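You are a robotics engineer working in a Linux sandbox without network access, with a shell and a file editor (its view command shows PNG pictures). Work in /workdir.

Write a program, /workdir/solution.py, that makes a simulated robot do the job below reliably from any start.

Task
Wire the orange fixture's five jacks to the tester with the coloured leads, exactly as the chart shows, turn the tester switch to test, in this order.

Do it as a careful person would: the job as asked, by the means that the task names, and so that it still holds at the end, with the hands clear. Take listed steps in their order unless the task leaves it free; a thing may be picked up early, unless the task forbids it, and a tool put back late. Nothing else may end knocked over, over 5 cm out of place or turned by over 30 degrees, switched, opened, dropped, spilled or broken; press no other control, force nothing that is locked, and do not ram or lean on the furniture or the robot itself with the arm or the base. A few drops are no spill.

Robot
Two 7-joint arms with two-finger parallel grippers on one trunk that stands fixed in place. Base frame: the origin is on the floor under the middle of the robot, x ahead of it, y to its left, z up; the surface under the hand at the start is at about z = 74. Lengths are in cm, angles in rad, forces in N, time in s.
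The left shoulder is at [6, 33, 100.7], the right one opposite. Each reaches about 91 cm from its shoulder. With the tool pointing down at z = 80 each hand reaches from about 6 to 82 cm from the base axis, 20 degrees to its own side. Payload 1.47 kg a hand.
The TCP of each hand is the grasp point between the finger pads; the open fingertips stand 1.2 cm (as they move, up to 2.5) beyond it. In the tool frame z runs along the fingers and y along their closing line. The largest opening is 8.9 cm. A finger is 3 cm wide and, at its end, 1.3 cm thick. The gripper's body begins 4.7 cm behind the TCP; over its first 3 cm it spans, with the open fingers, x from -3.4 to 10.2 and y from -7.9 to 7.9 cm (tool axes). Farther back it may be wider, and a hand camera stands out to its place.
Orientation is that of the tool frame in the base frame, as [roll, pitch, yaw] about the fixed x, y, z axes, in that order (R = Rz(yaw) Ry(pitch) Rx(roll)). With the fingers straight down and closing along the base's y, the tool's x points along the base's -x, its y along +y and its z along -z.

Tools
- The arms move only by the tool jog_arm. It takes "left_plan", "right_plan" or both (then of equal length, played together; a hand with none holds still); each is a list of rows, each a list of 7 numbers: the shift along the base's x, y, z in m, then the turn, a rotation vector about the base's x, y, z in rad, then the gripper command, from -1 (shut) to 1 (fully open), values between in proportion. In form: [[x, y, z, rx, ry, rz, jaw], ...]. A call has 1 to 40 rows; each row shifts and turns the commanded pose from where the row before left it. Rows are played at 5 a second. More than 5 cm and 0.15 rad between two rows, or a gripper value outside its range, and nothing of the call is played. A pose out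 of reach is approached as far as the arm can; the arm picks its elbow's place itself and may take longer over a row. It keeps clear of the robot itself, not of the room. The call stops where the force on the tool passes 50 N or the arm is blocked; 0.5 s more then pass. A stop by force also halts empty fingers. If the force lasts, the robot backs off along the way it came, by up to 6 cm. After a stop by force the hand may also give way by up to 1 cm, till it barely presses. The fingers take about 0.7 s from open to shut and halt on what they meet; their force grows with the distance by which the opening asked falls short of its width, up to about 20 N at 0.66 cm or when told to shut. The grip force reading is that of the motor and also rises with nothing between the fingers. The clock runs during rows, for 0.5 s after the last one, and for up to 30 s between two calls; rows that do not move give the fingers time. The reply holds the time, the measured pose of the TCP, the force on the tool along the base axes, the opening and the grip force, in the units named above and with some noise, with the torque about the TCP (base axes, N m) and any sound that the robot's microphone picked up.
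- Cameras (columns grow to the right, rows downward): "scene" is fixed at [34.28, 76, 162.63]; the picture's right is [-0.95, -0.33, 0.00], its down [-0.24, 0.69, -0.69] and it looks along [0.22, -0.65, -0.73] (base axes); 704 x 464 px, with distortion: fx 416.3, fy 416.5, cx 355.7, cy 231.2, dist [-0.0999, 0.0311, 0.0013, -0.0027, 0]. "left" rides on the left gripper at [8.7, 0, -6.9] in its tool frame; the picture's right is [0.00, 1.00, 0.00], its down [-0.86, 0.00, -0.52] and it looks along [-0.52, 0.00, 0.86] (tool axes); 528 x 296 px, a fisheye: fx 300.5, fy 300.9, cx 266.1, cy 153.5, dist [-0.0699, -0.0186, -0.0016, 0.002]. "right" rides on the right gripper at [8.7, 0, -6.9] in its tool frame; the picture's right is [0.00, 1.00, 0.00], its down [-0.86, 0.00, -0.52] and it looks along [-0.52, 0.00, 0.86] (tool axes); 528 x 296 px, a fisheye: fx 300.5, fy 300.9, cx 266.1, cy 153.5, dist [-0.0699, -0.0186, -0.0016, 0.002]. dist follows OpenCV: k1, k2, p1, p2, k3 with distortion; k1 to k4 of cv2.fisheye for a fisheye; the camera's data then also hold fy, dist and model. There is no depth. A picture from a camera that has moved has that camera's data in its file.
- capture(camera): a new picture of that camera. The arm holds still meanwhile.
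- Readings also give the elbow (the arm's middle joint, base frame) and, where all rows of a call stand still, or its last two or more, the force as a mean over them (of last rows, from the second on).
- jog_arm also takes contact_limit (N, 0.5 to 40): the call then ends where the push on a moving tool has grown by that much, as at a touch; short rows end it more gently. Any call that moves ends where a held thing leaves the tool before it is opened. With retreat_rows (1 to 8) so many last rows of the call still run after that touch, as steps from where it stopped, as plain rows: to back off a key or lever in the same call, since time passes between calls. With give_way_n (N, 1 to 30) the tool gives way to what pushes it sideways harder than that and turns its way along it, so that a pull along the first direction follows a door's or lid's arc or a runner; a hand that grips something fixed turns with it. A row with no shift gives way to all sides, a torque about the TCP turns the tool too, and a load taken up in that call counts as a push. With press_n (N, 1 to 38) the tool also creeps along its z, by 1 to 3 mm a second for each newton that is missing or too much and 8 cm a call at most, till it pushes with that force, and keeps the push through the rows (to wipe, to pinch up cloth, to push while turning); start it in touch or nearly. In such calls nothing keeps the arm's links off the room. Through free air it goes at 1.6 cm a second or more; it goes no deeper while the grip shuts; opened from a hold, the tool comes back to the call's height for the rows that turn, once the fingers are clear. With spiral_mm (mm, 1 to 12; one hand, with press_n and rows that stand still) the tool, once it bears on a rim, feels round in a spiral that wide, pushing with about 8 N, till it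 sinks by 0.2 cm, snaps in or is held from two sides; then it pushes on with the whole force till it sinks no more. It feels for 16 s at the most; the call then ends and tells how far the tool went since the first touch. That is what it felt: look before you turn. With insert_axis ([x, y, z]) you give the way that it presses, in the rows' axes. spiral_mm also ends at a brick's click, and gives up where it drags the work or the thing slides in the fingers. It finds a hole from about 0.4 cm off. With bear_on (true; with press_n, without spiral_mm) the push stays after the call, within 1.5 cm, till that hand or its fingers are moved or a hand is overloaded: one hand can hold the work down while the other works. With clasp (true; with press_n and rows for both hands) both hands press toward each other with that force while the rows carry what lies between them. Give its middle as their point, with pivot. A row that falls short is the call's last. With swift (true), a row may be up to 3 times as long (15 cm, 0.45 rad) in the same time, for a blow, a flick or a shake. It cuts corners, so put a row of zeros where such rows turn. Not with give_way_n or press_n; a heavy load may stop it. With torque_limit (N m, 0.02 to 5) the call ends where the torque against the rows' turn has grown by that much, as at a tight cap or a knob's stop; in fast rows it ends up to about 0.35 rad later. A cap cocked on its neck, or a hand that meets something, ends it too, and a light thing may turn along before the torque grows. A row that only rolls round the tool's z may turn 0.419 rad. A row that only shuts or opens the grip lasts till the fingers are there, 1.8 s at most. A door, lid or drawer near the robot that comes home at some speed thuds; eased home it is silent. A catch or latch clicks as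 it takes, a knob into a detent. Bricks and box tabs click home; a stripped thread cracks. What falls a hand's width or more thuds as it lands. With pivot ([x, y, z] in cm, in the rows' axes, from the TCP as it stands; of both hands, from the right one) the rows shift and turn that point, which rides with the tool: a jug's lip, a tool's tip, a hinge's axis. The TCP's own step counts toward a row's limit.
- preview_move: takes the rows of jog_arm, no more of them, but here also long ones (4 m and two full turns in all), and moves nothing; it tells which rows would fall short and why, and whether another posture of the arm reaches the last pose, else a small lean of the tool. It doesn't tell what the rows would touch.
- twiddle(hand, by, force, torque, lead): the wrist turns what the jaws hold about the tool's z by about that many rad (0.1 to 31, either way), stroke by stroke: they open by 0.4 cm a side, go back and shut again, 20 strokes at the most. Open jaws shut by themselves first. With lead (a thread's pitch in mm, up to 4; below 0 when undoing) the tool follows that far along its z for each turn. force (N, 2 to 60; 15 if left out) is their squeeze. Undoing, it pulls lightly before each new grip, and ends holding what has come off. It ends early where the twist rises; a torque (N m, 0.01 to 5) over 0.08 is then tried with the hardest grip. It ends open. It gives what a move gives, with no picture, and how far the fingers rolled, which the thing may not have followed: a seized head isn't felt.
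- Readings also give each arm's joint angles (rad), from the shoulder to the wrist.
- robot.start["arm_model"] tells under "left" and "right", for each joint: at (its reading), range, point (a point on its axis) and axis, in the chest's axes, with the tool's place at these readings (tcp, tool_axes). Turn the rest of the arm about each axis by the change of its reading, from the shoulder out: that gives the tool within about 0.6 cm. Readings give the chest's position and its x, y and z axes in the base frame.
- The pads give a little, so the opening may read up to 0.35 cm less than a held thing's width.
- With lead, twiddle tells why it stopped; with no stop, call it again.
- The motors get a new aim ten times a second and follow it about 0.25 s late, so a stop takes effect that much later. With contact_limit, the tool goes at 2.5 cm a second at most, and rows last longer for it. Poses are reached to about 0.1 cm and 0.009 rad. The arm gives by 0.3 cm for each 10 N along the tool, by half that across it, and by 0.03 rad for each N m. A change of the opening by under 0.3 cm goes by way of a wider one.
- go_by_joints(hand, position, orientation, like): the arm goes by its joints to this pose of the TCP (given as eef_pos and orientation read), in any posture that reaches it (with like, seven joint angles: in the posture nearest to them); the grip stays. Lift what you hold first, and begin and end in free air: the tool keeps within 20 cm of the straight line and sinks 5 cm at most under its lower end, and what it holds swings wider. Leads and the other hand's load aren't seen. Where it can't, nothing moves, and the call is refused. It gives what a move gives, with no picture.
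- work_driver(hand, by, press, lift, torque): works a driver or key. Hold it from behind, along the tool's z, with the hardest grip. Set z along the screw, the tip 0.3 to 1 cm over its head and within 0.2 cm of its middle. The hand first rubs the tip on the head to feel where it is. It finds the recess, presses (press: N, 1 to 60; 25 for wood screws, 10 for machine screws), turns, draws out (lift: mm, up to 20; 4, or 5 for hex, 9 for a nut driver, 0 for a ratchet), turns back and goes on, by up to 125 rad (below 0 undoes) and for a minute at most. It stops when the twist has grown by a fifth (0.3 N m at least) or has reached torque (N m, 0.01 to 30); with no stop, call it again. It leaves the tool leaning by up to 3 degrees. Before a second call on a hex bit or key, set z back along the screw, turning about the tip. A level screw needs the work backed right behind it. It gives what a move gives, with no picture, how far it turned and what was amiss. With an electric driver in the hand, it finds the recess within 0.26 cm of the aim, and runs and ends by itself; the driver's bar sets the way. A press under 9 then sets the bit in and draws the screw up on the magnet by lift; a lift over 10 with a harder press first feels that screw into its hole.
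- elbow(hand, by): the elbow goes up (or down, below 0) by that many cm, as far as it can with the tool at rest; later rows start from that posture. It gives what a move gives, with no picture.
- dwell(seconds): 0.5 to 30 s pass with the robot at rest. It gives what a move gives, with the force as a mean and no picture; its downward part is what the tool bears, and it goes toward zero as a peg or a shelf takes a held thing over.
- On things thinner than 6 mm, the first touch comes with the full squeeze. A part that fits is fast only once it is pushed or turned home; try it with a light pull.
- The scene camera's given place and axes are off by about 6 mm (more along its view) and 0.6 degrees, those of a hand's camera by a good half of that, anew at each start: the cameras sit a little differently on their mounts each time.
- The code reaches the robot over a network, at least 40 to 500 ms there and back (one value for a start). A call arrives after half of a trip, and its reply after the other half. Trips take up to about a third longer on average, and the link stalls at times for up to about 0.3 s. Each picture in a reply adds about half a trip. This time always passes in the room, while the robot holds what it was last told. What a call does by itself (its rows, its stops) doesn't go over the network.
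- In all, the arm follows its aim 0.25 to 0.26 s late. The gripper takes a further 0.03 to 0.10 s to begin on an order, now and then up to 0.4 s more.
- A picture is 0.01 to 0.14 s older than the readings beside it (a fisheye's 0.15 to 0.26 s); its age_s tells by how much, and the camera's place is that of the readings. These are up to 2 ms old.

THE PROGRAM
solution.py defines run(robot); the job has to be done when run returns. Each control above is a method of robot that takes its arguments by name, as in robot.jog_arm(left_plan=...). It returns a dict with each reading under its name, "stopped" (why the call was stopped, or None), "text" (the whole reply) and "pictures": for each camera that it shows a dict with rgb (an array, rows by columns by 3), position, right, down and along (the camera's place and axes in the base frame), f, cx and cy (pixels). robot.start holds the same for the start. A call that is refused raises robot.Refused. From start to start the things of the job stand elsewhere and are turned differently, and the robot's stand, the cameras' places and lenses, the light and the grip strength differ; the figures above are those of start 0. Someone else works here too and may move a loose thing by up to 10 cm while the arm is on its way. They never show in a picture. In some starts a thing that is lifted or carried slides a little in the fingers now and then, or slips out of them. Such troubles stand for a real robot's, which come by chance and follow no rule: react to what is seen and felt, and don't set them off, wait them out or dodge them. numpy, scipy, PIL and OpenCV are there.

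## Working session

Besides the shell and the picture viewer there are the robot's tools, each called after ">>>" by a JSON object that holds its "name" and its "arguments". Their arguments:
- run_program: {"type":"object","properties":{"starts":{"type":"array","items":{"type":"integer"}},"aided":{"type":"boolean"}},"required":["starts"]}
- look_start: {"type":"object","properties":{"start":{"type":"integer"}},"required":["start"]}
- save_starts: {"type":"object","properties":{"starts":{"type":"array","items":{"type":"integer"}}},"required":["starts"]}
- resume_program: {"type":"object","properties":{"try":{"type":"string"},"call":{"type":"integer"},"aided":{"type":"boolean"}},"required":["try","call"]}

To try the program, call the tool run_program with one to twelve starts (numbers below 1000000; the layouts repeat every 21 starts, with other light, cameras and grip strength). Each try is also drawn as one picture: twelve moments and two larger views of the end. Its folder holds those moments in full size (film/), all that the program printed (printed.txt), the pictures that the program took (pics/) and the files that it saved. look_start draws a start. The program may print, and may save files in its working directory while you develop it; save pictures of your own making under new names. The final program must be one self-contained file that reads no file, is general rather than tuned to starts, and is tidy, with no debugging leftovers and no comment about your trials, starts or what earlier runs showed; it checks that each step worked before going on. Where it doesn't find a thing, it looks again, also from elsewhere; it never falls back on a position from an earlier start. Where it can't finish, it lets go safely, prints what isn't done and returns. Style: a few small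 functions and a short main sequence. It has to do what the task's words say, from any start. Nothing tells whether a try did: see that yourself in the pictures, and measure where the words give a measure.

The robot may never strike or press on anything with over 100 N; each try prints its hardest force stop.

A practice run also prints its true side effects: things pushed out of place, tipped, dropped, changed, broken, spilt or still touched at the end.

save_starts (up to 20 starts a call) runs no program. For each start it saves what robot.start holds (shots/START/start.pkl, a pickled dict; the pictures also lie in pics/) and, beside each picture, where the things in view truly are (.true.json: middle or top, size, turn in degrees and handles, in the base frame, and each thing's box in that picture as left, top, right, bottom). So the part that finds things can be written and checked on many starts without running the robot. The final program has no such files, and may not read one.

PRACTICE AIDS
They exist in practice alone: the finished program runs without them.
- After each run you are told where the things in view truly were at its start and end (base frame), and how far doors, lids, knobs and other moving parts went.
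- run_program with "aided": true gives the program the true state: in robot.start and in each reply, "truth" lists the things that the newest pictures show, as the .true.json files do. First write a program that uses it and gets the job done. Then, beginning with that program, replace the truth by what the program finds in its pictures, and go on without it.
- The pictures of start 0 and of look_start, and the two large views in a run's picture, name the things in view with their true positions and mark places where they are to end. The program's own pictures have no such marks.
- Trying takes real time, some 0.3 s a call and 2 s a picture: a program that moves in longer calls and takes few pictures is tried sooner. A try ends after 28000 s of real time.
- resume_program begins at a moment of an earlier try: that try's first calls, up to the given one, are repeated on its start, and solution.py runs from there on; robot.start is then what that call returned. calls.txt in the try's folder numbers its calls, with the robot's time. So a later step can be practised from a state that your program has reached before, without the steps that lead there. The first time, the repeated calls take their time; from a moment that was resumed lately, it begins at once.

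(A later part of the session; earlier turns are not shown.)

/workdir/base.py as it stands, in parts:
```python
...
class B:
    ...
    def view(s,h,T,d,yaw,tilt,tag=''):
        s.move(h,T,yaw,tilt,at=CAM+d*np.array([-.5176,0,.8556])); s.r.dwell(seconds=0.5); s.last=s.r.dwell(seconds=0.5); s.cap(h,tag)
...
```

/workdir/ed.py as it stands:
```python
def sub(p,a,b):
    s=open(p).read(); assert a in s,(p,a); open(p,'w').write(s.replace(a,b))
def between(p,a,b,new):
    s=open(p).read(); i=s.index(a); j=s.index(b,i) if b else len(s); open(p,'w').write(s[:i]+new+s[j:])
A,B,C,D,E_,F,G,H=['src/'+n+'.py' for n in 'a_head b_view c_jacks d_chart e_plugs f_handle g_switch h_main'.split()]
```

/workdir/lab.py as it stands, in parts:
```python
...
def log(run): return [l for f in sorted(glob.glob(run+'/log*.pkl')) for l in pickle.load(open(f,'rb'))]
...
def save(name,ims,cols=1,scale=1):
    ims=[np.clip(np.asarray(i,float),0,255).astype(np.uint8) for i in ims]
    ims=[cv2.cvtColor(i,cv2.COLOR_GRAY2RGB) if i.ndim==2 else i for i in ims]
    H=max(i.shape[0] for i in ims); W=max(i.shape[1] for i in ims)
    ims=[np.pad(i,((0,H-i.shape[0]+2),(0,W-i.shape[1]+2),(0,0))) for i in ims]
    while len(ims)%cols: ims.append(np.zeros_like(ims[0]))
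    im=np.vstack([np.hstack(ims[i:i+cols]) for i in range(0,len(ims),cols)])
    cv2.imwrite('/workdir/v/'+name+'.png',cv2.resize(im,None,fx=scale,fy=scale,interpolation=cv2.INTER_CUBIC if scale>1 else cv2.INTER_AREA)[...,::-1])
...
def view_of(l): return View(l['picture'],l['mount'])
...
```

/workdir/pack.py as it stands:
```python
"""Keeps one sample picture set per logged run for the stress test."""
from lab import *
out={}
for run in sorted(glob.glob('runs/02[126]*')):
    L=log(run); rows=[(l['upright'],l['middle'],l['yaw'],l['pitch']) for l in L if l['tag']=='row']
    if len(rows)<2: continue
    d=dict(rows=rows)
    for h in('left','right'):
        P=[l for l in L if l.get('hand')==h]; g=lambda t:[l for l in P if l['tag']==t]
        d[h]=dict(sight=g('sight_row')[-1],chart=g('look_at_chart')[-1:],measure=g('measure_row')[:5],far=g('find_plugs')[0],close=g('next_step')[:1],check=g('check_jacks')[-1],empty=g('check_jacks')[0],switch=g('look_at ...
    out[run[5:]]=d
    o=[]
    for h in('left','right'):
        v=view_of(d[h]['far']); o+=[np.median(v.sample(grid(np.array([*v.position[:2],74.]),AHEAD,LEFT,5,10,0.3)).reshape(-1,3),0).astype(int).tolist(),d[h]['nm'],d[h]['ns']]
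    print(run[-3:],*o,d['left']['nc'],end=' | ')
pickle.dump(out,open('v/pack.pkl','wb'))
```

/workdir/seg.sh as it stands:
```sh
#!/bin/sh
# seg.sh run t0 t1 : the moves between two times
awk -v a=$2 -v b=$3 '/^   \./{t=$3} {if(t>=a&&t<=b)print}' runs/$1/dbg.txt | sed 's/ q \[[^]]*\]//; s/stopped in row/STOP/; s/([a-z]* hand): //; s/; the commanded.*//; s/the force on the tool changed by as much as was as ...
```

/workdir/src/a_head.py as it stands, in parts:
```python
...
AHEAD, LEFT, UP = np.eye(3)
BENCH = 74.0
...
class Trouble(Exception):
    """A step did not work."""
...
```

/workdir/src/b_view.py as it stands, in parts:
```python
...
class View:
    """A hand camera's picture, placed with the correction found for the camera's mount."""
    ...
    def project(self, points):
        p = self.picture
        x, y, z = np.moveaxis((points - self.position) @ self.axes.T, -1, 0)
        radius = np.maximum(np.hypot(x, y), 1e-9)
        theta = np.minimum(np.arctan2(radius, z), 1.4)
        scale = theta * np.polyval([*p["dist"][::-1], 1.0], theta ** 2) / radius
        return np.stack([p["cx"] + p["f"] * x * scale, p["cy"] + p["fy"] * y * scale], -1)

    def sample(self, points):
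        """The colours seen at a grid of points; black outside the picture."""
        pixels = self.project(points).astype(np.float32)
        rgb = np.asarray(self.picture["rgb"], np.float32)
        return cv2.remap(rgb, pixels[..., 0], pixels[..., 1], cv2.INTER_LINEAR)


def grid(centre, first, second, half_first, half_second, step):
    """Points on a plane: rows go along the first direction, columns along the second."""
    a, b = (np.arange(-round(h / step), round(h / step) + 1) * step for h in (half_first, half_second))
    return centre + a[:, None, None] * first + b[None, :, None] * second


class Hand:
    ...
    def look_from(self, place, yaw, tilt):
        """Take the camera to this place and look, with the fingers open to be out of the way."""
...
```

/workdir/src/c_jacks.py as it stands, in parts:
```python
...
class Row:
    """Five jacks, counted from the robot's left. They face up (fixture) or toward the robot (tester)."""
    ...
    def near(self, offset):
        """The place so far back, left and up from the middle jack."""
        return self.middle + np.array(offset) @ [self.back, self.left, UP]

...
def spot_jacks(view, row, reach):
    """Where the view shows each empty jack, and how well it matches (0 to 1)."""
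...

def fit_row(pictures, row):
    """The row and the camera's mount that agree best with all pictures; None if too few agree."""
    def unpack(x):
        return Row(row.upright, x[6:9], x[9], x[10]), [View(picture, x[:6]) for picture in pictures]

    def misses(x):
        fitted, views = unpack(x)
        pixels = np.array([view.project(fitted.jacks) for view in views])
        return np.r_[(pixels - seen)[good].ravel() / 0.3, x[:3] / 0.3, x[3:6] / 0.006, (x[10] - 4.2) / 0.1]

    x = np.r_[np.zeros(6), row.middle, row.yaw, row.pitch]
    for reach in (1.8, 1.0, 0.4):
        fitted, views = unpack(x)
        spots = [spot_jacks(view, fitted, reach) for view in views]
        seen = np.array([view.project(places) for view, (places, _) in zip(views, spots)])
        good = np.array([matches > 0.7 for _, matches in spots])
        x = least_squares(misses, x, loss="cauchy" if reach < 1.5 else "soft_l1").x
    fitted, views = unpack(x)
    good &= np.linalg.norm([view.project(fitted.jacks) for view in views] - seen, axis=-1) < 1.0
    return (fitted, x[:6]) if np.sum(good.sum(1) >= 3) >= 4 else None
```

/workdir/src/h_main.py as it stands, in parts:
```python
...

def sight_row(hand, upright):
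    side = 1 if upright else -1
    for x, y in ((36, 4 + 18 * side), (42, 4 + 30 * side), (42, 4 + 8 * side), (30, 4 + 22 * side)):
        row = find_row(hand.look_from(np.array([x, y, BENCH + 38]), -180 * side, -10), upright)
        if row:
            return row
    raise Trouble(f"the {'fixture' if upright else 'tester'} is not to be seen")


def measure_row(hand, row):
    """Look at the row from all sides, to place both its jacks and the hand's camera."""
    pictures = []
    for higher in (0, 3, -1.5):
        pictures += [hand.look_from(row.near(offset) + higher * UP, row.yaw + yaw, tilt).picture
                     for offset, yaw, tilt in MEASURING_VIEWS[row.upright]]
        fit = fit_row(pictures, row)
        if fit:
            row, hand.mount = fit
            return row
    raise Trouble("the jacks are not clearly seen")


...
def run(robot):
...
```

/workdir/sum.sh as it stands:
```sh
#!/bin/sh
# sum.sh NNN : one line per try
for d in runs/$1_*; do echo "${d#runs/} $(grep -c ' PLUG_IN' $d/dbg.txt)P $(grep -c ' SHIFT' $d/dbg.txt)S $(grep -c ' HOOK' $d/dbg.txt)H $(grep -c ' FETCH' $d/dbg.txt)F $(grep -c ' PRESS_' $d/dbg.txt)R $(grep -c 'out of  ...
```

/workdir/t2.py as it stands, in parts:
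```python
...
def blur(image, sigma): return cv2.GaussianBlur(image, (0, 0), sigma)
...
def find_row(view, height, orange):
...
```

>>> {"name": "run_program", "arguments": {"starts": [105,106,107,108,109,110,111,112,113,114,115,116]}}

```text
start 105: the program ran to its end; ended at 720 s after 408 calls; force stops 0; side effects: none; picture: runs/034_start105/film.png
truly, at the start (base frame, cm): red test lead middle [59.2, 15.1, 74.4]; red plug middle [61.8, 40.7, 74.6], turned 0.0 degrees; red plug middle [52.1, -9.7, 74.6], turned 158.0 degrees; yellow test lead middle [45.5, 14.7, 74.3]; yellow plug middle [44.3, 40.5, 74.6], turned -178.0 degrees; yellow plug middle [46.6, -11.1, 74.6], turned -5.0 degrees; green test lead middle [59.7, 7.4, 74.2]; green plug middle [60.6, 33.1, 74.6], turned -1.0 degrees; green plug middle [61.4, -18.2, 74.6], turned -179.0 degrees; blue test lead middle [46.3, 4.8, 74.2]; blue plug middle [49.0, 30.2, 74.6], turned -10.0 degrees; blue plug middle [43.6, -20.1, 74.6], turned -171.0 degrees; white test lead middle [55.4, 3.8, 74.2]; white plug middle [55.6, 29.7, 74.6], turned -1.0 degrees; white plug middle [55.3, -22.1, 74.6], turned -1.0 degrees; tester switch middle [72.8, -7.0, 83.7], turned to 0.0 degrees (shut 0.0, open 90.0)
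truly, at the end (base frame, cm): red test lead middle [60.7, 13.5, 78.5]; red plug middle [67.1, 29.4, 79.4], turned -29.0 degrees; red plug middle [66.4, -2.8, 77.8], turned -92.0 degrees; yellow test lead middle [61.1, 6.6, 79.5]; yellow plug middle [67.1, 25.2, 79.4], turned -44.0 degrees; yellow plug middle [66.4, -11.2, 77.8], turned 91.0 degrees; green test lead middle [64.2, 8.6, 79.9]; green plug middle [67.1, 21.0, 79.4], turned -166.0 degrees; green plug middle [66.4, 1.4, 77.8], turned -86.0 degrees; blue test lead middle [61.0, 0.3, 79.2]; blue plug middle [67.1, 16.8, 79.4], turned -23.0 degrees; blue plug middle [66.4, -15.4, 77.8], turned -95.0 degrees; white test lead middle [61.5, 2.0, 78.5]; white plug middle [67.1, 12.6, 79.4], turned -27.0 degrees; white plug middle [66.4, -7.0, 77.8], turned 103.0 degrees; tester switch middle [72.8, -7.0, 83.7], turned to 90.0 degrees (shut 0.0, open 90.0)
truly, parts that move: tester switch turns from 0 (shut) to 90 (open) degrees: 0 at the start, 0 to 90 on the way, 90 at the end
The leads are wired as the chart shows, and the switch is at TEST.

start 106: the program ran to its end; ended at 650 s after 382 calls; force stops 0; side effects: none; picture: runs/034_start106/film.png
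truly, at the start (base frame, cm): red test lead middle [61.4, 16.9, 74.4]; red plug middle [61.6, 42.8, 74.6], turned 0.0 degrees; red plug middle [57.5, -8.3, 74.6], turned 161.0 degrees; yellow test lead middle [49.4, 6.7, 74.2]; yellow plug middle [52.3, 31.8, 74.6], turned -8.0 degrees; yellow plug middle [45.3, -17.4, 74.6], turned -164.0 degrees; green test lead middle [60.5, 4.7, 74.2]; green plug middle [59.1, 30.6, 74.6], turned -151.0 degrees; green plug middle [62.5, -21.1, 74.6], turned 3.0 degrees; blue test lead middle [46.6, 11.6, 74.3]; blue plug middle [46.7, 37.2, 74.6], turned -178.0 degrees; blue plug middle [50.9, -13.1, 74.6], turned 23.0 degrees; white test lead middle [56.1, 8.2, 74.2]; white plug middle [56.1, 34.1, 74.6], turned -1.0 degrees; white plug middle [56.1, -17.7, 74.6], turned 0.0 degrees; tester switch middle [72.8, -7.0, 83.7], turned to 0.0 degrees (shut 0.0, open 90.0)
truly, at the end (base frame, cm): red test lead middle [62.9, 14.0, 79.4]; red plug middle [67.1, 29.4, 79.4], turned -33.0 degrees; red plug middle [66.4, -2.8, 77.8], turned -90.0 degrees; yellow test lead middle [60.8, 6.4, 79.1]; yellow plug middle [67.1, 25.2, 79.4], turned -30.0 degrees; yellow plug middle [66.4, -11.2, 77.8], turned -93.0 degrees; green test lead middle [61.0, 6.7, 79.1]; green plug middle [67.1, 21.0, 79.4], turned 129.0 degrees; green plug middle [66.4, 1.4, 77.8], turned -91.0 degrees; blue test lead middle [60.1, 0.2, 78.4]; blue plug middle [67.1, 16.8, 79.4], turned -31.0 degrees; blue plug middle [66.4, -15.4, 77.8], turned 92.0 degrees; white test lead middle [58.3, 2.0, 78.4]; white plug middle [67.1, 12.6, 79.4], turned -27.0 degrees; white plug middle [66.4, -7.0, 77.8], turned 118.0 degrees; tester switch middle [72.8, -7.0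, 83.7], turned to 90.0 degrees (shut 0.0, open 90.0)
truly, parts that move: tester switch turns from 0 (shut) to 90 (open) degrees: 0 at the start, 0 to 90 on the way, 90 at the end
The leads are wired as the chart shows, and the switch is at TEST.

start 107: the program ran to its end; ended at 961 s after 491 calls; force stops 0; side effects: none; picture: runs/034_start107/film.png
truly, at the start (base frame, cm): red test lead middle [52.6, 5.8, 74.2]; red plug middle [52.6, 31.7, 74.6], turned -177.0 degrees; red plug middle [52.6, -20.1, 74.6], turned -2.0 degrees; yellow test lead middle [46.5, 14.9, 74.3]; yellow plug middle [45.2, 40.6, 74.6], turned 2.0 degrees; yellow plug middle [46.8, -10.8, 74.6], turned -178.0 degrees; green test lead middle [59.8, 11.7, 74.2]; green plug middle [59.3, 37.6, 74.6], turned 1.0 degrees; green plug middle [60.4, -14.2, 74.6], turned -178.0 degrees; blue test lead middle [45.9, 6.8, 74.2]; blue plug middle [47.2, 32.4, 74.6], turned 2.0 degrees; blue plug middle [44.5, -19.0, 74.6], turned -4.0 degrees; white test lead middle [56.1, 8.2, 74.2]; white plug middle [56.1, 34.1, 74.6], turned -1.0 degrees; white plug middle [56.1, -17.7, 74.6], turned 0.0 degrees; tester switch middle [72.8, -7.0, 83.7], turned to 0.0 degrees (shut 0.0, open 90.0)
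truly, at the end (base frame, cm): red test lead middle [62.5, 12.2, 80.5]; red plug middle [67.1, 29.4, 79.4], turned -94.0 degrees; red plug middle [66.4, -2.8, 77.8], turned 86.0 degrees; yellow test lead middle [61.5, 7.1, 78.9]; yellow plug middle [67.1, 25.2, 79.4], turned -25.0 degrees; yellow plug middle [66.4, -11.2, 77.8], turned -92.0 degrees; green test lead middle [63.9, 9.2, 80.8]; green plug middle [67.1, 21.0, 79.4], turned 86.0 degrees; green plug middle [66.4, 1.4, 77.8], turned 92.0 degrees; blue test lead middle [61.0, 0.2, 79.2]; blue plug middle [67.1, 16.8, 79.4], turned -25.0 degrees; blue plug middle [66.4, -15.4, 77.8], turned 100.0 degrees; white test lead middle [60.8, 3.9, 78.7]; white plug middle [67.1, 12.6, 79.4], turned -28.0 degrees; white plug middle [66.4, -7.0, 77.8], turned 95.0 degrees; tester switch middle [72.8, -7.0, 83.7], turned to 90.0 degrees (shut 0.0, open 90.0)
truly, parts that move: tester switch turns from 0 (shut) to 90 (open) degrees: 0 at the start, 0 to 90 on the way, 90 at the end
Trying again, as the red plug did not snap into its jack.
The leads are wired as the chart shows, and the switch is at TEST.

start 108: the program ran to its end; ended at 830 s after 421 calls; force stops 0; side effects: none; picture: runs/034_start108/film.png
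truly, at the start (base frame, cm): red test lead middle [52.6, 5.8, 74.2]; red plug middle [52.6, 31.7, 74.6], turned -177.0 degrees; red plug middle [52.6, -20.1, 74.6], turned -2.0 degrees; yellow test lead middle [46.6, 14.4, 74.2]; yellow plug middle [47.6, 40.2, 74.6], turned 178.0 degrees; yellow plug middle [45.5, -11.5, 74.6], turned -12.0 degrees; green test lead middle [60.0, 10.1, 74.2]; green plug middle [60.3, 36.0, 74.6], turned -1.0 degrees; green plug middle [60.7, -15.8, 74.6], turned -172.0 degrees; blue test lead middle [49.6, 6.4, 74.2]; blue plug middle [49.8, 32.3, 74.6], turned -1.0 degrees; blue plug middle [49.4, -19.5, 74.6], turned -1.0 degrees; white test lead middle [57.7, 3.0, 74.2]; white plug middle [55.9, 28.9, 74.6], turned 4.0 degrees; white plug middle [59.5, -22.8, 74.6], turned 5.0 degrees; tester switch middle [72.8, -7.0, 83.7], turned to 0.0 degrees (shut 0.0, open 90.0)
truly, at the end (base frame, cm): red test lead middle [60.2, 11.4, 79.2]; red plug middle [67.1, 29.4, 79.4], turned 153.0 degrees; red plug middle [66.4, -2.8, 77.8], turned -83.0 degrees; yellow test lead middle [62.3, 6.3, 80.9]; yellow plug middle [67.1, 25.2, 79.4], turned -27.0 degrees; yellow plug middle [66.4, -11.2, 77.8], turned 95.0 degrees; green test lead middle [62.2, 8.9, 80.9]; green plug middle [67.1, 21.0, 79.4], turned 107.0 degrees; green plug middle [66.4, 1.4, 77.8], turned -88.0 degrees; blue test lead middle [59.2, 0.3, 78.3]; blue plug middle [67.1, 16.8, 79.4], turned -44.0 degrees; blue plug middle [66.4, -15.3, 77.8], turned 96.0 degrees; white test lead middle [62.9, 1.1, 78.2]; white plug middle [67.1, 12.6, 79.4], turned 63.0 degrees; white plug middle [66.4, -7.0, 77.8], turned 94.0 degrees; tester switch middle [72.8, -7.0, 83.7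], turned to 90.0 degrees (shut 0.0, open 90.0)
truly, parts that move: tester switch turns from 0 (shut) to 90 (open) degrees: 0 at the start, 0 to 90 on the way, 90 at the end
The leads are wired as the chart shows, and the switch is at TEST.

start 109: the program ran to its end; ended at 783 s after 422 calls; force stops 0; side effects: none; picture: runs/034_start109/film.png
truly, at the start (base frame, cm): red test lead middle [54.1, 6.0, 74.3]; red plug middle [49.6, 31.5, 74.6], turned -170.0 degrees; red plug middle [59.3, -19.3, 74.6], turned 6.0 degrees; yellow test lead middle [40.6, -1.3, 74.3]; yellow plug middle [38.2, 24.4, 74.6], turned -177.0 degrees; yellow plug middle [41.4, -26.9, 74.6], turned -8.0 degrees; green test lead middle [57.1, -1.2, 74.2]; green plug middle [55.5, 24.7, 74.6], turned 3.0 degrees; green plug middle [58.6, -27.0, 74.6], turned -175.0 degrees; blue test lead middle [40.8, -0.7, 74.2]; blue plug middle [42.8, 24.6, 74.6], turned -11.0 degrees; blue plug middle [38.1, -25.7, 74.6], turned -176.0 degrees; white test lead middle [50.7, -6.1, 74.4]; white plug middle [56.8, 18.9, 74.8], turned 173.0 degrees; white plug middle [48.1, -31.8, 74.6], turned -4.0 degrees; tester switch middle [67.8, -17.0, 83.7], turned to 0.0 degrees (shut 0.0, open 90.0)
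truly, at the end (base frame, cm): red test lead middle [55.7, 4.0, 78.9]; red plug middle [62.1, 19.4, 79.4], turned -24.0 degrees; red plug middle [61.4, -12.8, 77.8], turned -90.0 degrees; yellow test lead middle [56.0, -3.5, 80.5]; yellow plug middle [62.1, 15.2, 79.4], turned -49.0 degrees; yellow plug middle [61.4, -21.2, 77.8], turned 92.0 degrees; green test lead middle [57.5, -1.9, 79.3]; green plug middle [62.1, 11.0, 79.4], turned -4.0 degrees; green plug middle [61.4, -8.6, 77.8], turned 90.0 degrees; blue test lead middle [56.4, -10.1, 79.9]; blue plug middle [62.1, 6.8, 79.4], turned -28.0 degrees; blue plug middle [61.4, -25.4, 77.8], turned 105.0 degrees; white test lead middle [53.8, -7.1, 77.7]; white plug middle [62.1, 2.6, 79.4], turned -24.0 degrees; white plug middle [61.4, -17.0, 77.8], turned 91.0 degrees; tester switch middle [67.8, -17.0, 83.7], turned to 90.0 degrees (shut 0.0, open 90.0)
truly, parts that move: tester switch turns from 0 (shut) to 90 (open) degrees: 0 at the start, 0 to 90 on the way, 90 at the end
The leads are wired as the chart shows, and the switch is at TEST.

start 110: the program ran to its end; ended at 872 s after 454 calls; force stops 0; side effects: none; picture: runs/034_start110/film.png
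truly, at the start (base frame, cm): red test lead middle [52.6, 5.8, 74.2]; red plug middle [52.6, 31.7, 74.6], turned -177.0 degrees; red plug middle [52.6, -20.1, 74.6], turned -2.0 degrees; yellow test lead middle [44.0, 12.7, 74.2]; yellow plug middle [45.3, 38.6, 74.6], turned 178.0 degrees; yellow plug middle [42.8, -13.1, 74.6], turned -12.0 degrees; green test lead middle [61.8, 13.9, 74.2]; green plug middle [60.9, 39.8, 74.6], turned 3.0 degrees; green plug middle [63.7, -12.0, 74.6], turned 4.0 degrees; blue test lead middle [47.9, 4.0, 74.2]; blue plug middle [48.1, 29.9, 74.6], turned -1.0 degrees; blue plug middle [47.7, -21.9, 74.6], turned -1.0 degrees; white test lead middle [58.3, 3.5, 74.2]; white plug middle [56.6, 29.3, 74.6], turned 3.0 degrees; white plug middle [60.0, -22.4, 74.6], turned 4.0 degrees; tester switch middle [72.8, -7.0, 83.7], turned to 0.0 degrees (shut 0.0, open 90.0)
truly, at the end (base frame, cm): red test lead middle [60.5, 12.1, 80.4]; red plug middle [67.1, 29.4, 79.4], turned -163.0 degrees; red plug middle [66.4, -2.8, 77.8], turned 85.0 degrees; yellow test lead middle [60.7, 6.8, 79.6]; yellow plug middle [67.1, 25.2, 79.4], turned -24.0 degrees; yellow plug middle [66.4, -11.2, 77.8], turned 103.0 degrees; green test lead middle [64.2, 12.3, 79.3]; green plug middle [67.1, 21.0, 79.4], turned 85.0 degrees; green plug middle [66.4, 1.4, 77.8], turned -89.0 degrees; blue test lead middle [60.1, 0.1, 79.0]; blue plug middle [67.1, 16.8, 79.4], turned -47.0 degrees; blue plug middle [66.4, -15.4, 77.8], turned 100.0 degrees; white test lead middle [62.6, 4.5, 78.5]; white plug middle [67.1, 12.6, 79.4], turned -3.0 degrees; white plug middle [66.4, -7.0, 77.8], turned 94.0 degrees; tester switch middle [72.8, -7.0, 83.7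], turned to 90.0 degrees (shut 0.0, open 90.0)
truly, parts that move: tester switch turns from 0 (shut) to 90 (open) degrees: 0 at the start, 0 to 90 on the way, 90 at the end
Trying again, as the yellow plug did not snap into its jack.
The leads are wired as the chart shows, and the switch is at TEST.

start 111: the program ran to its end; ended at 649 s after 405 calls; force stops 0; side effects: none; picture: runs/034_start111/film.png
truly, at the start (base frame, cm): red test lead middle [52.3, 5.5, 74.2]; red plug middle [52.3, 31.4, 74.6], turned -177.0 degrees; red plug middle [52.3, -20.4, 74.6], turned -1.0 degrees; yellow test lead middle [49.7, 19.0, 74.2]; yellow plug middle [48.6, 44.9, 74.6], turned -177.0 degrees; yellow plug middle [50.7, -6.9, 74.6], turned -1.0 degrees; green test lead middle [61.0, 9.2, 74.2]; green plug middle [60.1, 35.1, 74.6], turned 2.0 degrees; green plug middle [61.9, -16.7, 74.6], turned -178.0 degrees; blue test lead middle [47.8, 10.7, 74.2]; blue plug middle [46.7, 36.6, 74.6], turned 2.0 degrees; blue plug middle [48.9, -15.2, 74.6], turned 2.0 degrees; white test lead middle [57.2, 13.5, 74.2]; white plug middle [56.9, 39.4, 74.6], turned 0.0 degrees; white plug middle [57.6, -12.3, 74.6], turned 1.0 degrees; tester switch middle [72.8, -7.0, 83.7], turned to 0.0 degrees (shut 0.0, open 90.0)
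truly, at the end (base frame, cm): red test lead middle [62.2, 11.4, 79.7]; red plug middle [67.1, 29.4, 79.4], turned 174.0 degrees; red plug middle [66.4, -2.8, 77.8], turned 84.0 degrees; yellow test lead middle [60.4, 6.7, 78.3]; yellow plug middle [67.1, 25.2, 79.4], turned -26.0 degrees; yellow plug middle [66.4, -11.2, 77.8], turned 95.0 degrees; green test lead middle [63.4, 9.1, 79.6]; green plug middle [67.1, 21.0, 79.4], turned 95.0 degrees; green plug middle [66.4, 1.4, 77.8], turned -91.0 degrees; blue test lead middle [59.5, 1.8, 77.6]; blue plug middle [67.1, 16.8, 79.4], turned -27.0 degrees; blue plug middle [66.4, -15.4, 77.8], turned 169.0 degrees; white test lead middle [62.1, 3.9, 78.0]; white plug middle [67.1, 12.6, 79.4], turned -8.0 degrees; white plug middle [66.4, -7.0, 77.8], turned 93.0 degrees; tester switch middle [72.8, -7.0, 83.7], turned to 90.0 degrees (shut 0.0, open 90.0)
truly, parts that move: tester switch turns from 0 (shut) to 90 (open) degrees: 0 at the start, 0 to 90 on the way, 90 at the end
The leads are wired as the chart shows, and the switch is at TEST.

start 112: the program ran to its end; ended at 710 s after 401 calls; force stops 0; side effects: none; picture: runs/034_start112/film.png
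truly, at the start (base frame, cm): red test lead middle [47.5, 18.0, 74.2]; red plug middle [47.6, 43.9, 74.6], turned -178.0 degrees; red plug middle [47.4, -7.9, 74.6], turned -7.0 degrees; yellow test lead middle [44.2, 26.9, 74.2]; yellow plug middle [47.4, 52.6, 74.6], turned 172.0 degrees; yellow plug middle [43.0, 1.1, 74.6], turned 2.0 degrees; green test lead middle [56.2, 22.7, 74.2]; green plug middle [54.4, 48.5, 74.6], turned 4.0 degrees; green plug middle [58.1, -3.2, 74.6], turned -176.0 degrees; blue test lead middle [39.8, 13.3, 74.2]; blue plug middle [38.1, 39.1, 74.6], turned 4.0 degrees; blue plug middle [41.7, -12.6, 74.6], turned 4.0 degrees; white test lead middle [51.1, 17.5, 74.2]; white plug middle [51.1, 43.4, 74.6], turned -1.0 degrees; white plug middle [51.0, -8.4, 74.6], turned 0.0 degrees; tester switch middle [67.8, 3.0, 83.7], turned to 0.0 degrees (shut 0.0, open 90.0)
truly, at the end (base frame, cm): red test lead middle [56.1, 21.4, 80.2]; red plug middle [62.1, 39.4, 79.4], turned 174.0 degrees; red plug middle [61.4, 7.2, 77.8], turned 87.0 degrees; yellow test lead middle [56.2, 16.6, 79.4]; yellow plug middle [62.1, 35.2, 79.4], turned -46.0 degrees; yellow plug middle [61.4, -1.2, 77.8], turned 91.0 degrees; green test lead middle [56.3, 19.9, 79.2]; green plug middle [62.1, 31.0, 79.4], turned -26.0 degrees; green plug middle [61.4, 11.4, 77.8], turned 92.0 degrees; blue test lead middle [55.3, 9.9, 79.2]; blue plug middle [62.1, 26.8, 79.4], turned -49.0 degrees; blue plug middle [61.4, -5.4, 77.8], turned 92.0 degrees; white test lead middle [54.4, 13.9, 77.6]; white plug middle [62.1, 22.6, 79.4], turned -27.0 degrees; white plug middle [61.4, 3.0, 77.8], turned 92.0 degrees; tester switch middle [67.8, 3.0, 83.7], turned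 to 90.0 degrees (shut 0.0, open 90.0)
truly, parts that move: tester switch turns from 0 (shut) to 90 (open) degrees: 0 at the start, 0 to 90 on the way, 90 at the end
The leads are wired as the chart shows, and the switch is at TEST.

start 113: the program ran to its end; ended at 798 s after 480 calls; force stops 0; side effects: none; picture: runs/034_start113/film.png
truly, at the start (base frame, cm): red test lead middle [53.0, 6.1, 74.2]; red plug middle [53.2, 32.0, 74.6], turned -177.0 degrees; red plug middle [52.9, -19.8, 74.6], turned -2.0 degrees; yellow test lead middle [44.9, 10.6, 74.2]; yellow plug middle [46.2, 36.5, 74.6], turned 178.0 degrees; yellow plug middle [43.7, -15.2, 74.6], turned -12.0 degrees; green test lead middle [61.8, 14.3, 74.2]; green plug middle [60.5, 40.2, 74.6], turned 3.0 degrees; green plug middle [63.2, -11.6, 74.6], turned -177.0 degrees; blue test lead middle [48.5, 12.5, 74.2]; blue plug middle [49.8, 38.4, 74.6], turned -3.0 degrees; blue plug middle [47.2, -13.4, 74.6], turned -4.0 degrees; white test lead middle [59.2, 6.7, 74.2]; white plug middle [56.3, 32.5, 74.6], turned 5.0 degrees; white plug middle [62.2, -19.0, 74.6], turned 6.0 degrees; tester switch middle [72.8, -7.0, 83.7], turned to 0.0 degrees (shut 0.0, open 90.0)
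truly, at the end (base frame, cm): red test lead middle [61.4, 11.6, 80.2]; red plug middle [67.1, 29.4, 79.4], turned -140.0 degrees; red plug middle [66.4, -2.8, 77.8], turned 87.0 degrees; yellow test lead middle [61.2, 6.6, 79.3]; yellow plug middle [67.1, 25.2, 79.4], turned -27.0 degrees; yellow plug middle [66.4, -11.2, 77.8], turned 101.0 degrees; green test lead middle [62.3, 10.3, 80.6]; green plug middle [67.1, 21.0, 79.4], turned -162.0 degrees; green plug middle [66.4, 1.4, 77.8], turned 90.0 degrees; blue test lead middle [59.4, 0.6, 77.6]; blue plug middle [67.1, 16.8, 79.4], turned -30.0 degrees; blue plug middle [66.4, -15.4, 77.8], turned 97.0 degrees; white test lead middle [66.2, 3.7, 79.2]; white plug middle [67.1, 12.6, 79.4], turned -4.0 degrees; white plug middle [66.4, -7.0, 77.8], turned 101.0 degrees; tester switch middle [72.8, -7.0, 83.7], turned to 90.0 degrees (shut 0.0, open 90.0)
truly, parts that move: tester switch turns from 0 (shut) to 90 (open) degrees: 0 at the start, 0 to 90 on the way, 90 at the end
The leads are wired as the chart shows, and the switch is at TEST.

start 114: the program ran to its end; ended at 2081 s after 953 calls; force stops 0; side effects: none; picture: runs/034_start114/film.png
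truly, at the start (base frame, cm): red test lead middle [47.6, 15.8, 74.2]; red plug middle [47.6, 41.7, 74.6], turned -177.0 degrees; red plug middle [47.6, -10.1, 74.6], turned -2.0 degrees; yellow test lead middle [40.5, 16.4, 74.2]; yellow plug middle [40.6, 42.3, 74.6], turned -180.0 degrees; yellow plug middle [40.3, -9.5, 74.6], turned -10.0 degrees; green test lead middle [57.6, 19.7, 74.2]; green plug middle [55.5, 45.5, 74.6], turned -173.0 degrees; green plug middle [60.1, -6.1, 74.6], turned 4.0 degrees; blue test lead middle [43.5, 18.7, 74.2]; blue plug middle [43.8, 44.6, 74.6], turned -1.0 degrees; blue plug middle [43.2, -7.2, 74.6], turned -1.0 degrees; white test lead middle [51.1, 18.2, 74.2]; white plug middle [51.1, 44.1, 74.6], turned -1.0 degrees; white plug middle [51.1, -7.7, 74.6], turned 0.0 degrees; tester switch middle [67.8, 3.0, 83.7], turned to 0.0 degrees (shut 0.0, open 90.0)
truly, at the end (base frame, cm): red test lead middle [46.9, 15.8, 74.2]; red plug middle [47.6, 41.7, 74.6], turned -4.0 degrees; red plug middle [47.6, -10.1, 74.6], turned 2.0 degrees; yellow test lead middle [40.3, 16.4, 74.2]; yellow plug middle [40.6, 42.3, 74.6], turned -179.0 degrees; yellow plug middle [40.3, -9.5, 74.6], turned -1.0 degrees; green test lead middle [49.1, 22.4, 74.5]; green plug middle [55.5, 45.9, 74.6], turned -12.0 degrees; green plug middle [52.2, 2.4, 74.6], turned -177.0 degrees; blue test lead middle [43.5, 18.7, 74.2]; blue plug middle [43.8, 44.6, 74.6], turned -1.0 degrees; blue plug middle [43.2, -7.2, 74.6], turned -1.0 degrees; white test lead middle [48.8, 18.2, 74.2]; white plug middle [51.1, 43.8, 74.6], turned 180.0 degrees; white plug middle [51.0, -7.1, 74.6], turned 3.0 degrees; tester switch middle [67.8, 3.0, 83.7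], turned to 0.0 degrees (shut 0.0, open 90.0)
truly, parts that move: tester switch turns from 0 (shut) to 90 (open) degrees: 0 at the start, 0 to 0 on the way, 0 at the end
Trying again, as the fingers did not get down beside the green plug.
Trying again, as the green plug did not snap into its jack.
Trying again, as the green plug did not snap into its jack.
Trying again, as the green plug did not snap into its jack.
Trying again, as the green plug did not snap into its jack.
Trying again, as the green plug did not snap into its jack.
Trying again, as the green plug did not snap into its jack.
Trying again, as the green plug did not snap into its jack.
Trying again, as the green plug did not snap into its jack.
Trying again, as the green plug did not snap into its jack.
Trying again, as the green plug did not snap into its jack.
Trying again, as the green plug did not snap into its jack.
Trying again, as the green plug did not snap into its jack.
Trying again, as the green plug did not snap into its jack.
Trying again, as the green plug did not snap into its jack.
Trying again, as the green plug did not snap into its jack.
Trying again, as the green plug did not snap into its jack.
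Trying again, as the green plug did not snap into its jack.
Trying again, as the green plug did not snap into its jack.
Trying again, as the green plug did not snap into its jack.
Trying again, as the green plug did not snap into its jack.
Trying again, as the green plug did not snap into its jack.
Trying again, as the green plug did not snap into its jack.
Not done: the wiring and the switch, as these leads are not plugged into the tester: green, red, white, yellow, blue.

start 115: the program ran to its end; ended at 887 s after 522 calls; force stops 0; side effects: none; picture: runs/034_start115/film.png
truly, at the start (base frame, cm): red test lead middle [52.6, 5.8, 74.2]; red plug middle [52.6, 31.7, 74.6], turned -177.0 degrees; red plug middle [52.6, -20.1, 74.6], turned -2.0 degrees; yellow test lead middle [45.4, 15.7, 74.2]; yellow plug middle [44.9, 41.6, 74.6], turned -178.0 degrees; yellow plug middle [45.9, -10.2, 74.6], turned -8.0 degrees; green test lead middle [59.7, 10.8, 74.2]; green plug middle [58.9, 36.6, 74.6], turned 1.0 degrees; green plug middle [60.6, -15.1, 74.6], turned -178.0 degrees; blue test lead middle [48.9, 4.6, 74.2]; blue plug middle [49.1, 30.5, 74.6], turned -1.0 degrees; blue plug middle [48.7, -21.3, 74.6], turned -1.0 degrees; white test lead middle [55.8, 6.1, 74.2]; white plug middle [56.0, 32.0, 74.6], turned -2.0 degrees; white plug middle [55.6, -19.8, 74.6], turned -1.0 degrees; tester switch middle [72.8, -7.0, 83.7], turned to 0.0 degrees (shut 0.0, open 90.0)
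truly, at the end (base frame, cm): red test lead middle [63.1, 11.6, 78.0]; red plug middle [67.1, 29.4, 79.4], turned 159.0 degrees; red plug middle [66.4, -2.8, 77.8], turned 88.0 degrees; yellow test lead middle [61.0, 6.6, 79.5]; yellow plug middle [67.1, 25.2, 79.4], turned -46.0 degrees; yellow plug middle [66.4, -11.2, 77.8], turned 91.0 degrees; green test lead middle [64.0, 12.3, 79.4]; green plug middle [67.1, 21.0, 79.4], turned 65.0 degrees; green plug middle [66.4, 1.4, 77.8], turned 92.0 degrees; blue test lead middle [61.0, -0.1, 79.3]; blue plug middle [67.1, 16.8, 79.4], turned -33.0 degrees; blue plug middle [66.4, -15.4, 77.8], turned 99.0 degrees; white test lead middle [60.1, 4.7, 78.1]; white plug middle [67.1, 12.6, 79.4], turned -26.0 degrees; white plug middle [66.4, -7.0, 77.8], turned 112.0 degrees; tester switch middle [72.8, -7.0, 83.7], turned to 90.0 degrees (shut 0.0, open 90.0)
truly, parts that move: tester switch turns from 0 (shut) to 90 (open) degrees: 0 at the start, 0 to 90 on the way, 90 at the end
Trying again, as the white plug did not come between the fingers.
The leads are wired as the chart shows, and the switch is at TEST.

start 116: the program ran to its end; ended at 848 s after 420 calls; force stops 0; side effects: none; picture: runs/034_start116/film.png
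truly, at the start (base frame, cm): red test lead middle [60.4, 15.7, 74.2]; red plug middle [56.5, 41.2, 74.6], turned -170.0 degrees; red plug middle [64.1, -9.9, 74.6], turned -170.0 degrees; yellow test lead middle [44.7, 5.0, 74.2]; yellow plug middle [45.2, 30.9, 74.6], turned 180.0 degrees; yellow plug middle [44.2, -20.9, 74.6], turned -10.0 degrees; green test lead middle [60.5, 6.2, 74.3]; green plug middle [59.4, 31.9, 74.6], turned 2.0 degrees; green plug middle [62.3, -19.6, 74.6], turned -177.0 degrees; blue test lead middle [49.4, 10.0, 74.2]; blue plug middle [50.6, 35.9, 74.6], turned -3.0 degrees; blue plug middle [48.2, -15.9, 74.6], turned -3.0 degrees; white test lead middle [57.0, 4.8, 74.2]; white plug middle [56.2, 30.7, 74.6], turned 1.0 degrees; white plug middle [57.9, -21.1, 74.6], turned 2.0 degrees; tester switch middle [72.8, -7.0, 83.7], turned to 0.0 degrees (shut 0.0, open 90.0)
truly, at the end (base frame, cm): red test lead middle [62.6, 12.8, 80.1]; red plug middle [67.1, 29.4, 79.4], turned -129.0 degrees; red plug middle [66.4, -2.8, 77.8], turned 89.0 degrees; yellow test lead middle [60.7, 6.5, 78.8]; yellow plug middle [67.1, 25.2, 79.4], turned -27.0 degrees; yellow plug middle [66.4, -11.2, 77.8], turned -130.0 degrees; green test lead middle [63.0, 7.2, 80.0]; green plug middle [67.1, 21.0, 79.4], turned 85.0 degrees; green plug middle [66.4, 1.4, 77.8], turned 89.0 degrees; blue test lead middle [60.3, 0.0, 78.5]; blue plug middle [67.1, 16.8, 79.4], turned -29.0 degrees; blue plug middle [66.4, -15.4, 77.8], turned 112.0 degrees; white test lead middle [61.2, 3.3, 79.2]; white plug middle [67.1, 12.6, 79.4], turned -29.0 degrees; white plug middle [66.4, -7.0, 77.8], turned -121.0 degrees; tester switch middle [72.8, -7.0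, 83.7], turned to 90.0 degrees (shut 0.0, open 90.0)
truly, parts that move: tester switch turns from 0 (shut) to 90 (open) degrees: 0 at the start, 0 to 90 on the way, 90 at the end
The leads are wired as the chart shows, and the switch is at TEST.
```

```bash
cd /workdir; ./sum.sh 034; grep 'mount\|measure_row ->' runs/034_start114/dbg.txt | cut -c1-330; t=$(grep ' PLUG_IN tester green' runs/034_start114/dbg.txt | sed -n 1p | cut -d' ' -f1); ./seg.sh 034_start114 $t $(python3 -c "print($t+55)") 200 | grep -v '#'; grep '   > ' runs/034_start114/dbg.txt | head -12
```

```text
034_start105 10P 4S 0H 0F 0R 0reach 
034_start106 10P 3S 0H 0F 0R 0reach 
034_start107 11P 7S 1H 0F 0R 0reach 
034_start108 10P 5S 0H 0F 0R 0reach 
034_start109 10P 5S 3H 0F 0R 0reach 
034_start110 11P 5S 1H 0F 0R 0reach 
034_start111 10P 4S 0H 0F 0R 0reach 
034_start112 10P 4S 1H 0F 0R 0reach 
034_start113 10P 8S 2H 0F 0R 0reach 
034_start114 22P 13S 4H 0F 0R 2reach 
034_start115 10P 10S 1H 0F 0R 0reach 
034_start116 10P 5S 1H 0F 0R 0reach 
14.4 measure_row -> row [62.15 31.11 78.35] 0.20
   # mount left [-0.0038006061200895557, 0.20014113296342192, -0.4269090279666193, -0.004258177359263657, 0.003209793660512353, 0.0016099599123323666] (True, [62.15492334640833, 31.11156007949137, 78.35035023550066], 0.20461491288804087, 4.187151685509414)
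42.5 measure_row -> row [62.67  7.17 77.84] 0.03
   # mount right [0.0935006080820215, -0.38891768457618175, -0.41351607207849644, -0.006455990490513767, 0.0011372308929600047, -0.005371516801222956] (False, [62.66522539212168, 7.170012865818791, 77.84176862629243], 0.03341724972092695, 4.194397513403979)
   . r 161.4 [53.21 -0.15 89.27] y-36 t31 F [ 0.2  0.6 -0.5] w 8.89 
161.4 PLUG_IN tester green@[56.1, -2.4],-35 crowd 0.00
   . r 163.3 [55.12 -1.65 85.94] y-35 t15 F [-0.1  1.  -0.2] w 1.97 
   . r 166.8 [55.01 -1.94 79.13] y-36 t15 F [-0.4  0.7 -0.6] w 1.97 
   . r 168.5 [54.91 -1.65 76.93] y-36 t15 F [ 1.3 -0.4 -0.2] w 1.97 
   . r 169.4 [55.05 -1.68 76.91] y-35 t15 F [0.6 0.  0.3] w 1.97 
   . r 170.8 [55.06 -1.68 76.92] y-35 t15 F [0.5 0.  1.3] w 1.24 
   . r 171.8 [55.08 -1.51 79.41] y-35 t15 F [-0.4 -0.1  0.6] w 1.24 
   . r 173.1 [52.65  0.21 86.27] y-35 t15 F [ 0.7  0.1 -0.5] w 1.24 
   . r 175.6 [54.63 15.54 84.3 ] y0 t15 F [-1.1  0.1 -0.2] w 1.24 
   . r 178.2 [56.55 15.64 80.14] y0 t15 F [-0.7  0.5 -0.1] w 1.24 
   . r 179.7 [58.27 15.67 80.11] y0 t15 F [-0.7  0.4 -0.7] w 1.24 
   . r 196.3 [63.18 17.15 80.72] y-9 t18 F [-1.9  0.2  0.3] w 1.24 STOP 5 it sank and bears again, or is held from two sides
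   . r 198.8 [63.2  17.15 80.71] y-9 t18 F [-1.7 -0.5  0.5] w 1.24 STOP 9 contact
   > pushed from 4.62: depth 4.62 askew 0.73 side -1.57 tilt 18 
   . r 200.1 [58.11 17.11 80.71] y-9 t18 F [-0.3  0.7 -1.2] w 1.24 
   . r 201.2 [58.12 17.17 86.33] y-8 t18 F [-0.6  0.7  0. ] w 1.24 
   . r 209.8 [55.09 -1.59 80.94] y-36 t15 F [-0.8  0.6  0.6] w 1.24 
   . r 212.2 [55.16 -1.56 77.01] y-36 t15 F [-0.3 -0.1 -0.1] w 1.24 
   . r 213.5 [55.17 -1.57 77.06] y-36 t15 F [0.1 0.5 0.8] w 1.98 
   . r 214.6 [55.22 -1.56 81.54] y-36 t15 F [0.2 0.  0.2] w 1.98 
214.6 TROUBLE plug_in the green plug did not snap into its jack
214.6 TROUBLE next_step the green plug did not snap into its jack
   . r 216.1 [55.16 -1.48 89.46] y-36 t15 F [0.2 0.3 0.5] w 1.98 
   > pushed from 4.62: depth 4.62 askew 0.73 side -1.57 tilt 18 
   > pushed from 4.53: depth 4.58 askew 0.98 side -1.64 tilt 17 
   > pushed from 4.52: depth 4.54 askew 0.76 side -1.54 tilt 19 
   > pushed from 1.96: depth 1.90 askew 0.81 side -1.31 tilt 13 
   > pushed from 4.56: depth 4.58 askew 1.00 side -1.58 tilt 18 
   > pushed from 4.48: depth 4.51 askew 0.88 side -1.65 tilt 18 
   > pushed from 4.48: depth 4.50 askew 0.77 side -1.61 tilt 18 
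   > pushed from 4.48: depth 4.50 askew 0.82 side -1.60 tilt 18 
   > pushed from 1.88: depth 2.56 askew 0.83 side -1.26 tilt 15 
   > pushed from 4.48: depth 4.50 askew 0.80 side -1.83 tilt 17 
   > pushed from 4.43: depth 4.46 askew 0.89 side -1.66 tilt 17 
   > pushed from 4.45: depth 4.47 askew 0.75 side -1.63 tilt 18 
```

```bash
cd /workdir && cat > t12.py <<'EOF'
from lab import *
L=log('runs/034_start114'); l=[l for l in L if l['tag']=='sight_row' and l['hand']=='right'][0]
v=view_of(l); r=find_row(v,False); print(r.middle,r.yaw)
below=np.array([*v.position[:2],BENCH+3.5]); pts=grid(below+26*AHEAD,AHEAD,LEFT,24,40,0.2); rgb=v.sample(pts)
sh=np.log(rgb.max(-1)+15); sp=blur(sh,5.5)-blur(sh,2.25)
m=[l for l in L if l['tag']=='measure_row' and l['hand']=='right']
save('a',[v.picture['rgb'],m[0]['picture']['rgb'],rgb[::-1,::-1],(128+200*sp)[::-1,::-1]],2,1.2)
EOF
timeout 100 python3 t12.py
```

```text
[63.41  7.12 77.8 ] 0
```

View /workdir/v/a.png

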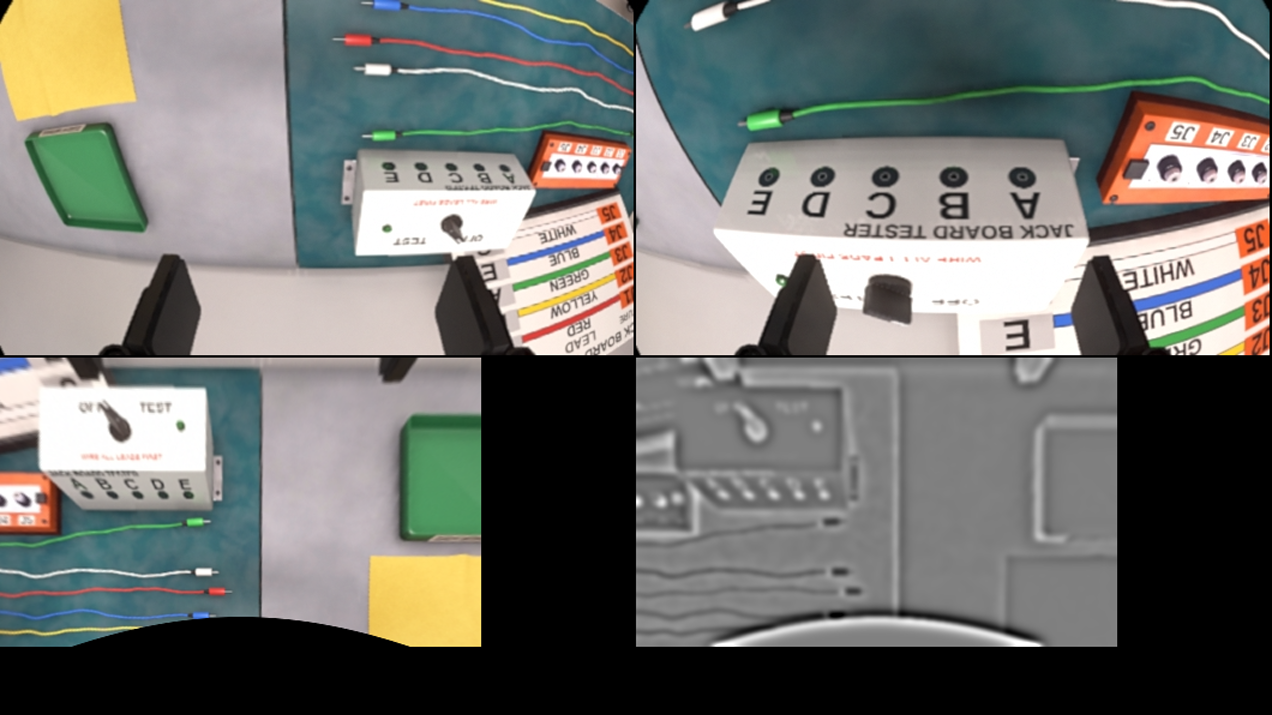

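```bash
cd /workdir && python3 - <<'EOF'
from ed import *
between(C,'def fit_row',None,'''def centre_row(views, row):
    """The row, moved by whole pitches to where the views show all of its five jacks."""
    rows = [Row(row.upright, row.near((0, k * row.pitch, 0)), row.yaw, row.pitch) for k in range(-2, 3)]
    return max(rows, key=lambda moved: sum(np.sum(spot_jacks(view, moved, 0.4)[1] ** 3) for view in views))


def fit_row(pictures, row):
    """The row and the camera's mount that agree best with all pictures; None if too few agree."""
    def unpack(x):
        return Row(row.upright, x[6:9], x[9], x[10]), [View(picture, x[:6]) for picture in pictures]

    def misses(x):
        fitted, views = unpack(x)
        pixels = np.array([view.project(fitted.jacks) for view in views])
        return np.r_[(pixels - seen)[good].ravel() / 0.3, x[:3] / 0.3, x[3:6] / 0.006, (x[10] - 4.2) / 0.1]

    x = np.r_[np.zeros(6), row.middle, row.yaw, row.pitch]
    for reach in (1.8, 1.0, 0.4):
        fitted, views = unpack(x)
        if reach < 0.5:
            fitted = centre_row(views, fitted)
            x[6:9] = fitted.middle
        spots = [spot_jacks(view, fitted, reach) for view in views]
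        seen = np.array([view.project(places) for view, (places, _) in zip(views, spots)])
        good = np.array([matches > 0.7 for _, matches in spots])
        x = least_squares(misses, x, loss="cauchy" if reach < 1.5 else "soft_l1").x
    fitted, views = unpack(x)
    good &= np.linalg.norm([view.project(fitted.jacks) for view in views] - seen, axis=-1) < 1.0
    return (fitted, x[:6]) if np.sum(good.sum(1) >= 3) >= 4 and good.sum(0).min() >= 3 else None
''')
between(H,'def sight_row','def measure_row','''def sight_row(hand, upright):
    """Look out for the row, and look again from right before the place where it seems to be."""
    side = 1 if upright else -1
    for x, y in ((36, 4 + 18 * side), (42, 4 + 30 * side), (42, 4 + 8 * side), (30, 4 + 22 * side)):
        glimpse = find_row(hand.look_from(np.array([x, y, BENCH + 38]), -180 * side, -10), upright)
        if glimpse:
            place = np.array([max(glimpse.middle[0] - 27, 32), glimpse.middle[1], BENCH + 34])
            row = find_row(hand.look_from(place, -180 * side, -12), upright)
            if row and np.linalg.norm(row.middle - glimpse.middle) < 7:
                return row
    raise Trouble(f"the {'fixture' if upright else 'tester'} is not to be seen")


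''')
sub('pack.py',"'runs/02[126]*'","'runs/0[23][12467]*'")
sub('pack.py',"    L=log(run); rows","    if not glob.glob(run+'/log.pkl') or run[5:8] in('024','031','032'): continue\n    L=log(run); rows")
sub('pack.py',"    if len(rows)<2: continue\n","    if len(rows)<2 or '114' in run: continue\n")
sub('pack.py',"    print(run[-3:],*o,d['left']['nc'],end=' | ')\n","")
sub('pack.py',"pickle.dump(out,open('v/pack.pkl','wb'))","pickle.dump(out,open('v/pack.pkl','wb')); print(len(out))")
EOF
cat > t12.py <<'EOF'
from lab import *
L=log('runs/034_start114'); l=[l for l in L if l['tag']=='sight_row' and l['hand']=='right'][0]
r=find_row(view_of(l),False); f=fit_row([l['picture'] for l in L if l['tag']=='measure_row' and l['hand']=='right'],r); print(f[0].middle,f[0].yaw,f[1])
L=log('runs/026_start98')
for l in L:
    r=find_row(view_of(l),l['hand']=='left'); print(l['hand'],r and (r.middle,r.yaw))
EOF
timeout 200 python3 t12.py; timeout 300 python3 pack.py; for r in 107 110; do grep -B8 -A1 '   > .*[0-9] $' runs/034_start$r/dbg.txt | cut -c1-75 | tail -5;  grep -B25 'TROUBLE plug_in' runs/034_start$r/dbg.txt | grep PLUG_IN; done
```

```text
35
   . l 826.5 [65.19 30.76 83.09] y142 t-45 F [-0.1 -0.6 -0.8] w 1.25 q [-0.
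   . l 842.1 [64.52 30.12 80.63] y139 t-47 F [-0.2 -0.6  0.5] w 1.25 q [-0.
   . l 845.9 [64.67 29.96 80.28] y138 t-47 F [-2.  -2.1 12.4] w 1.25 q [-0.
   > pushed from 1.95: depth 2.26 askew -0.36 side -1.14 tilt -47 
   . l 847.3 [64.57 30.27 84.56] y139 t-47 F [ 0.1 -0.4 -0.8] w 1.25 q [-0.
808.0 PLUG_IN fixture red@[54.1, 34.3],72 crowd 0.00
   . l 698.2 [64.55 26.39 81.07] y141 t-47 F [-1.3 -0.1  1.3] w 1.21 q [0.0
   . l 704.1 [64.53 25.97 80.28] y140 t-53 F [-0.2  0.6  1.3] w 1.21 q [0. 
   . l 708.2 [64.63 25.89 80.21] y139 t-53 F [-1.   0.1  2.1] w 1.21 q [-0.
   > pushed from 2.06: depth 2.11 askew -0.68 side -1.01 tilt -53 
   . l 709.5 [64.7  26.   85.11] y139 t-53 F [-0.1 -0.1 -0.4] w 1.21 q [-0.
671.3 PLUG_IN fixture yellow@[45.5, 31.6],101 crowd 0.00Traceback (most recent call last):
  File "/workdir/t12.py", line 3, in <module>
    r=find_row(view_of(l),False); f=fit_row([l['picture'] for l in L if l['tag']=='measure_row' and l['hand']=='right'],r); print(f[0].middle,f[0].yaw,f[1])
                                                                                                                                  ~^^^
TypeError: 'NoneType' object is not subscriptable
```

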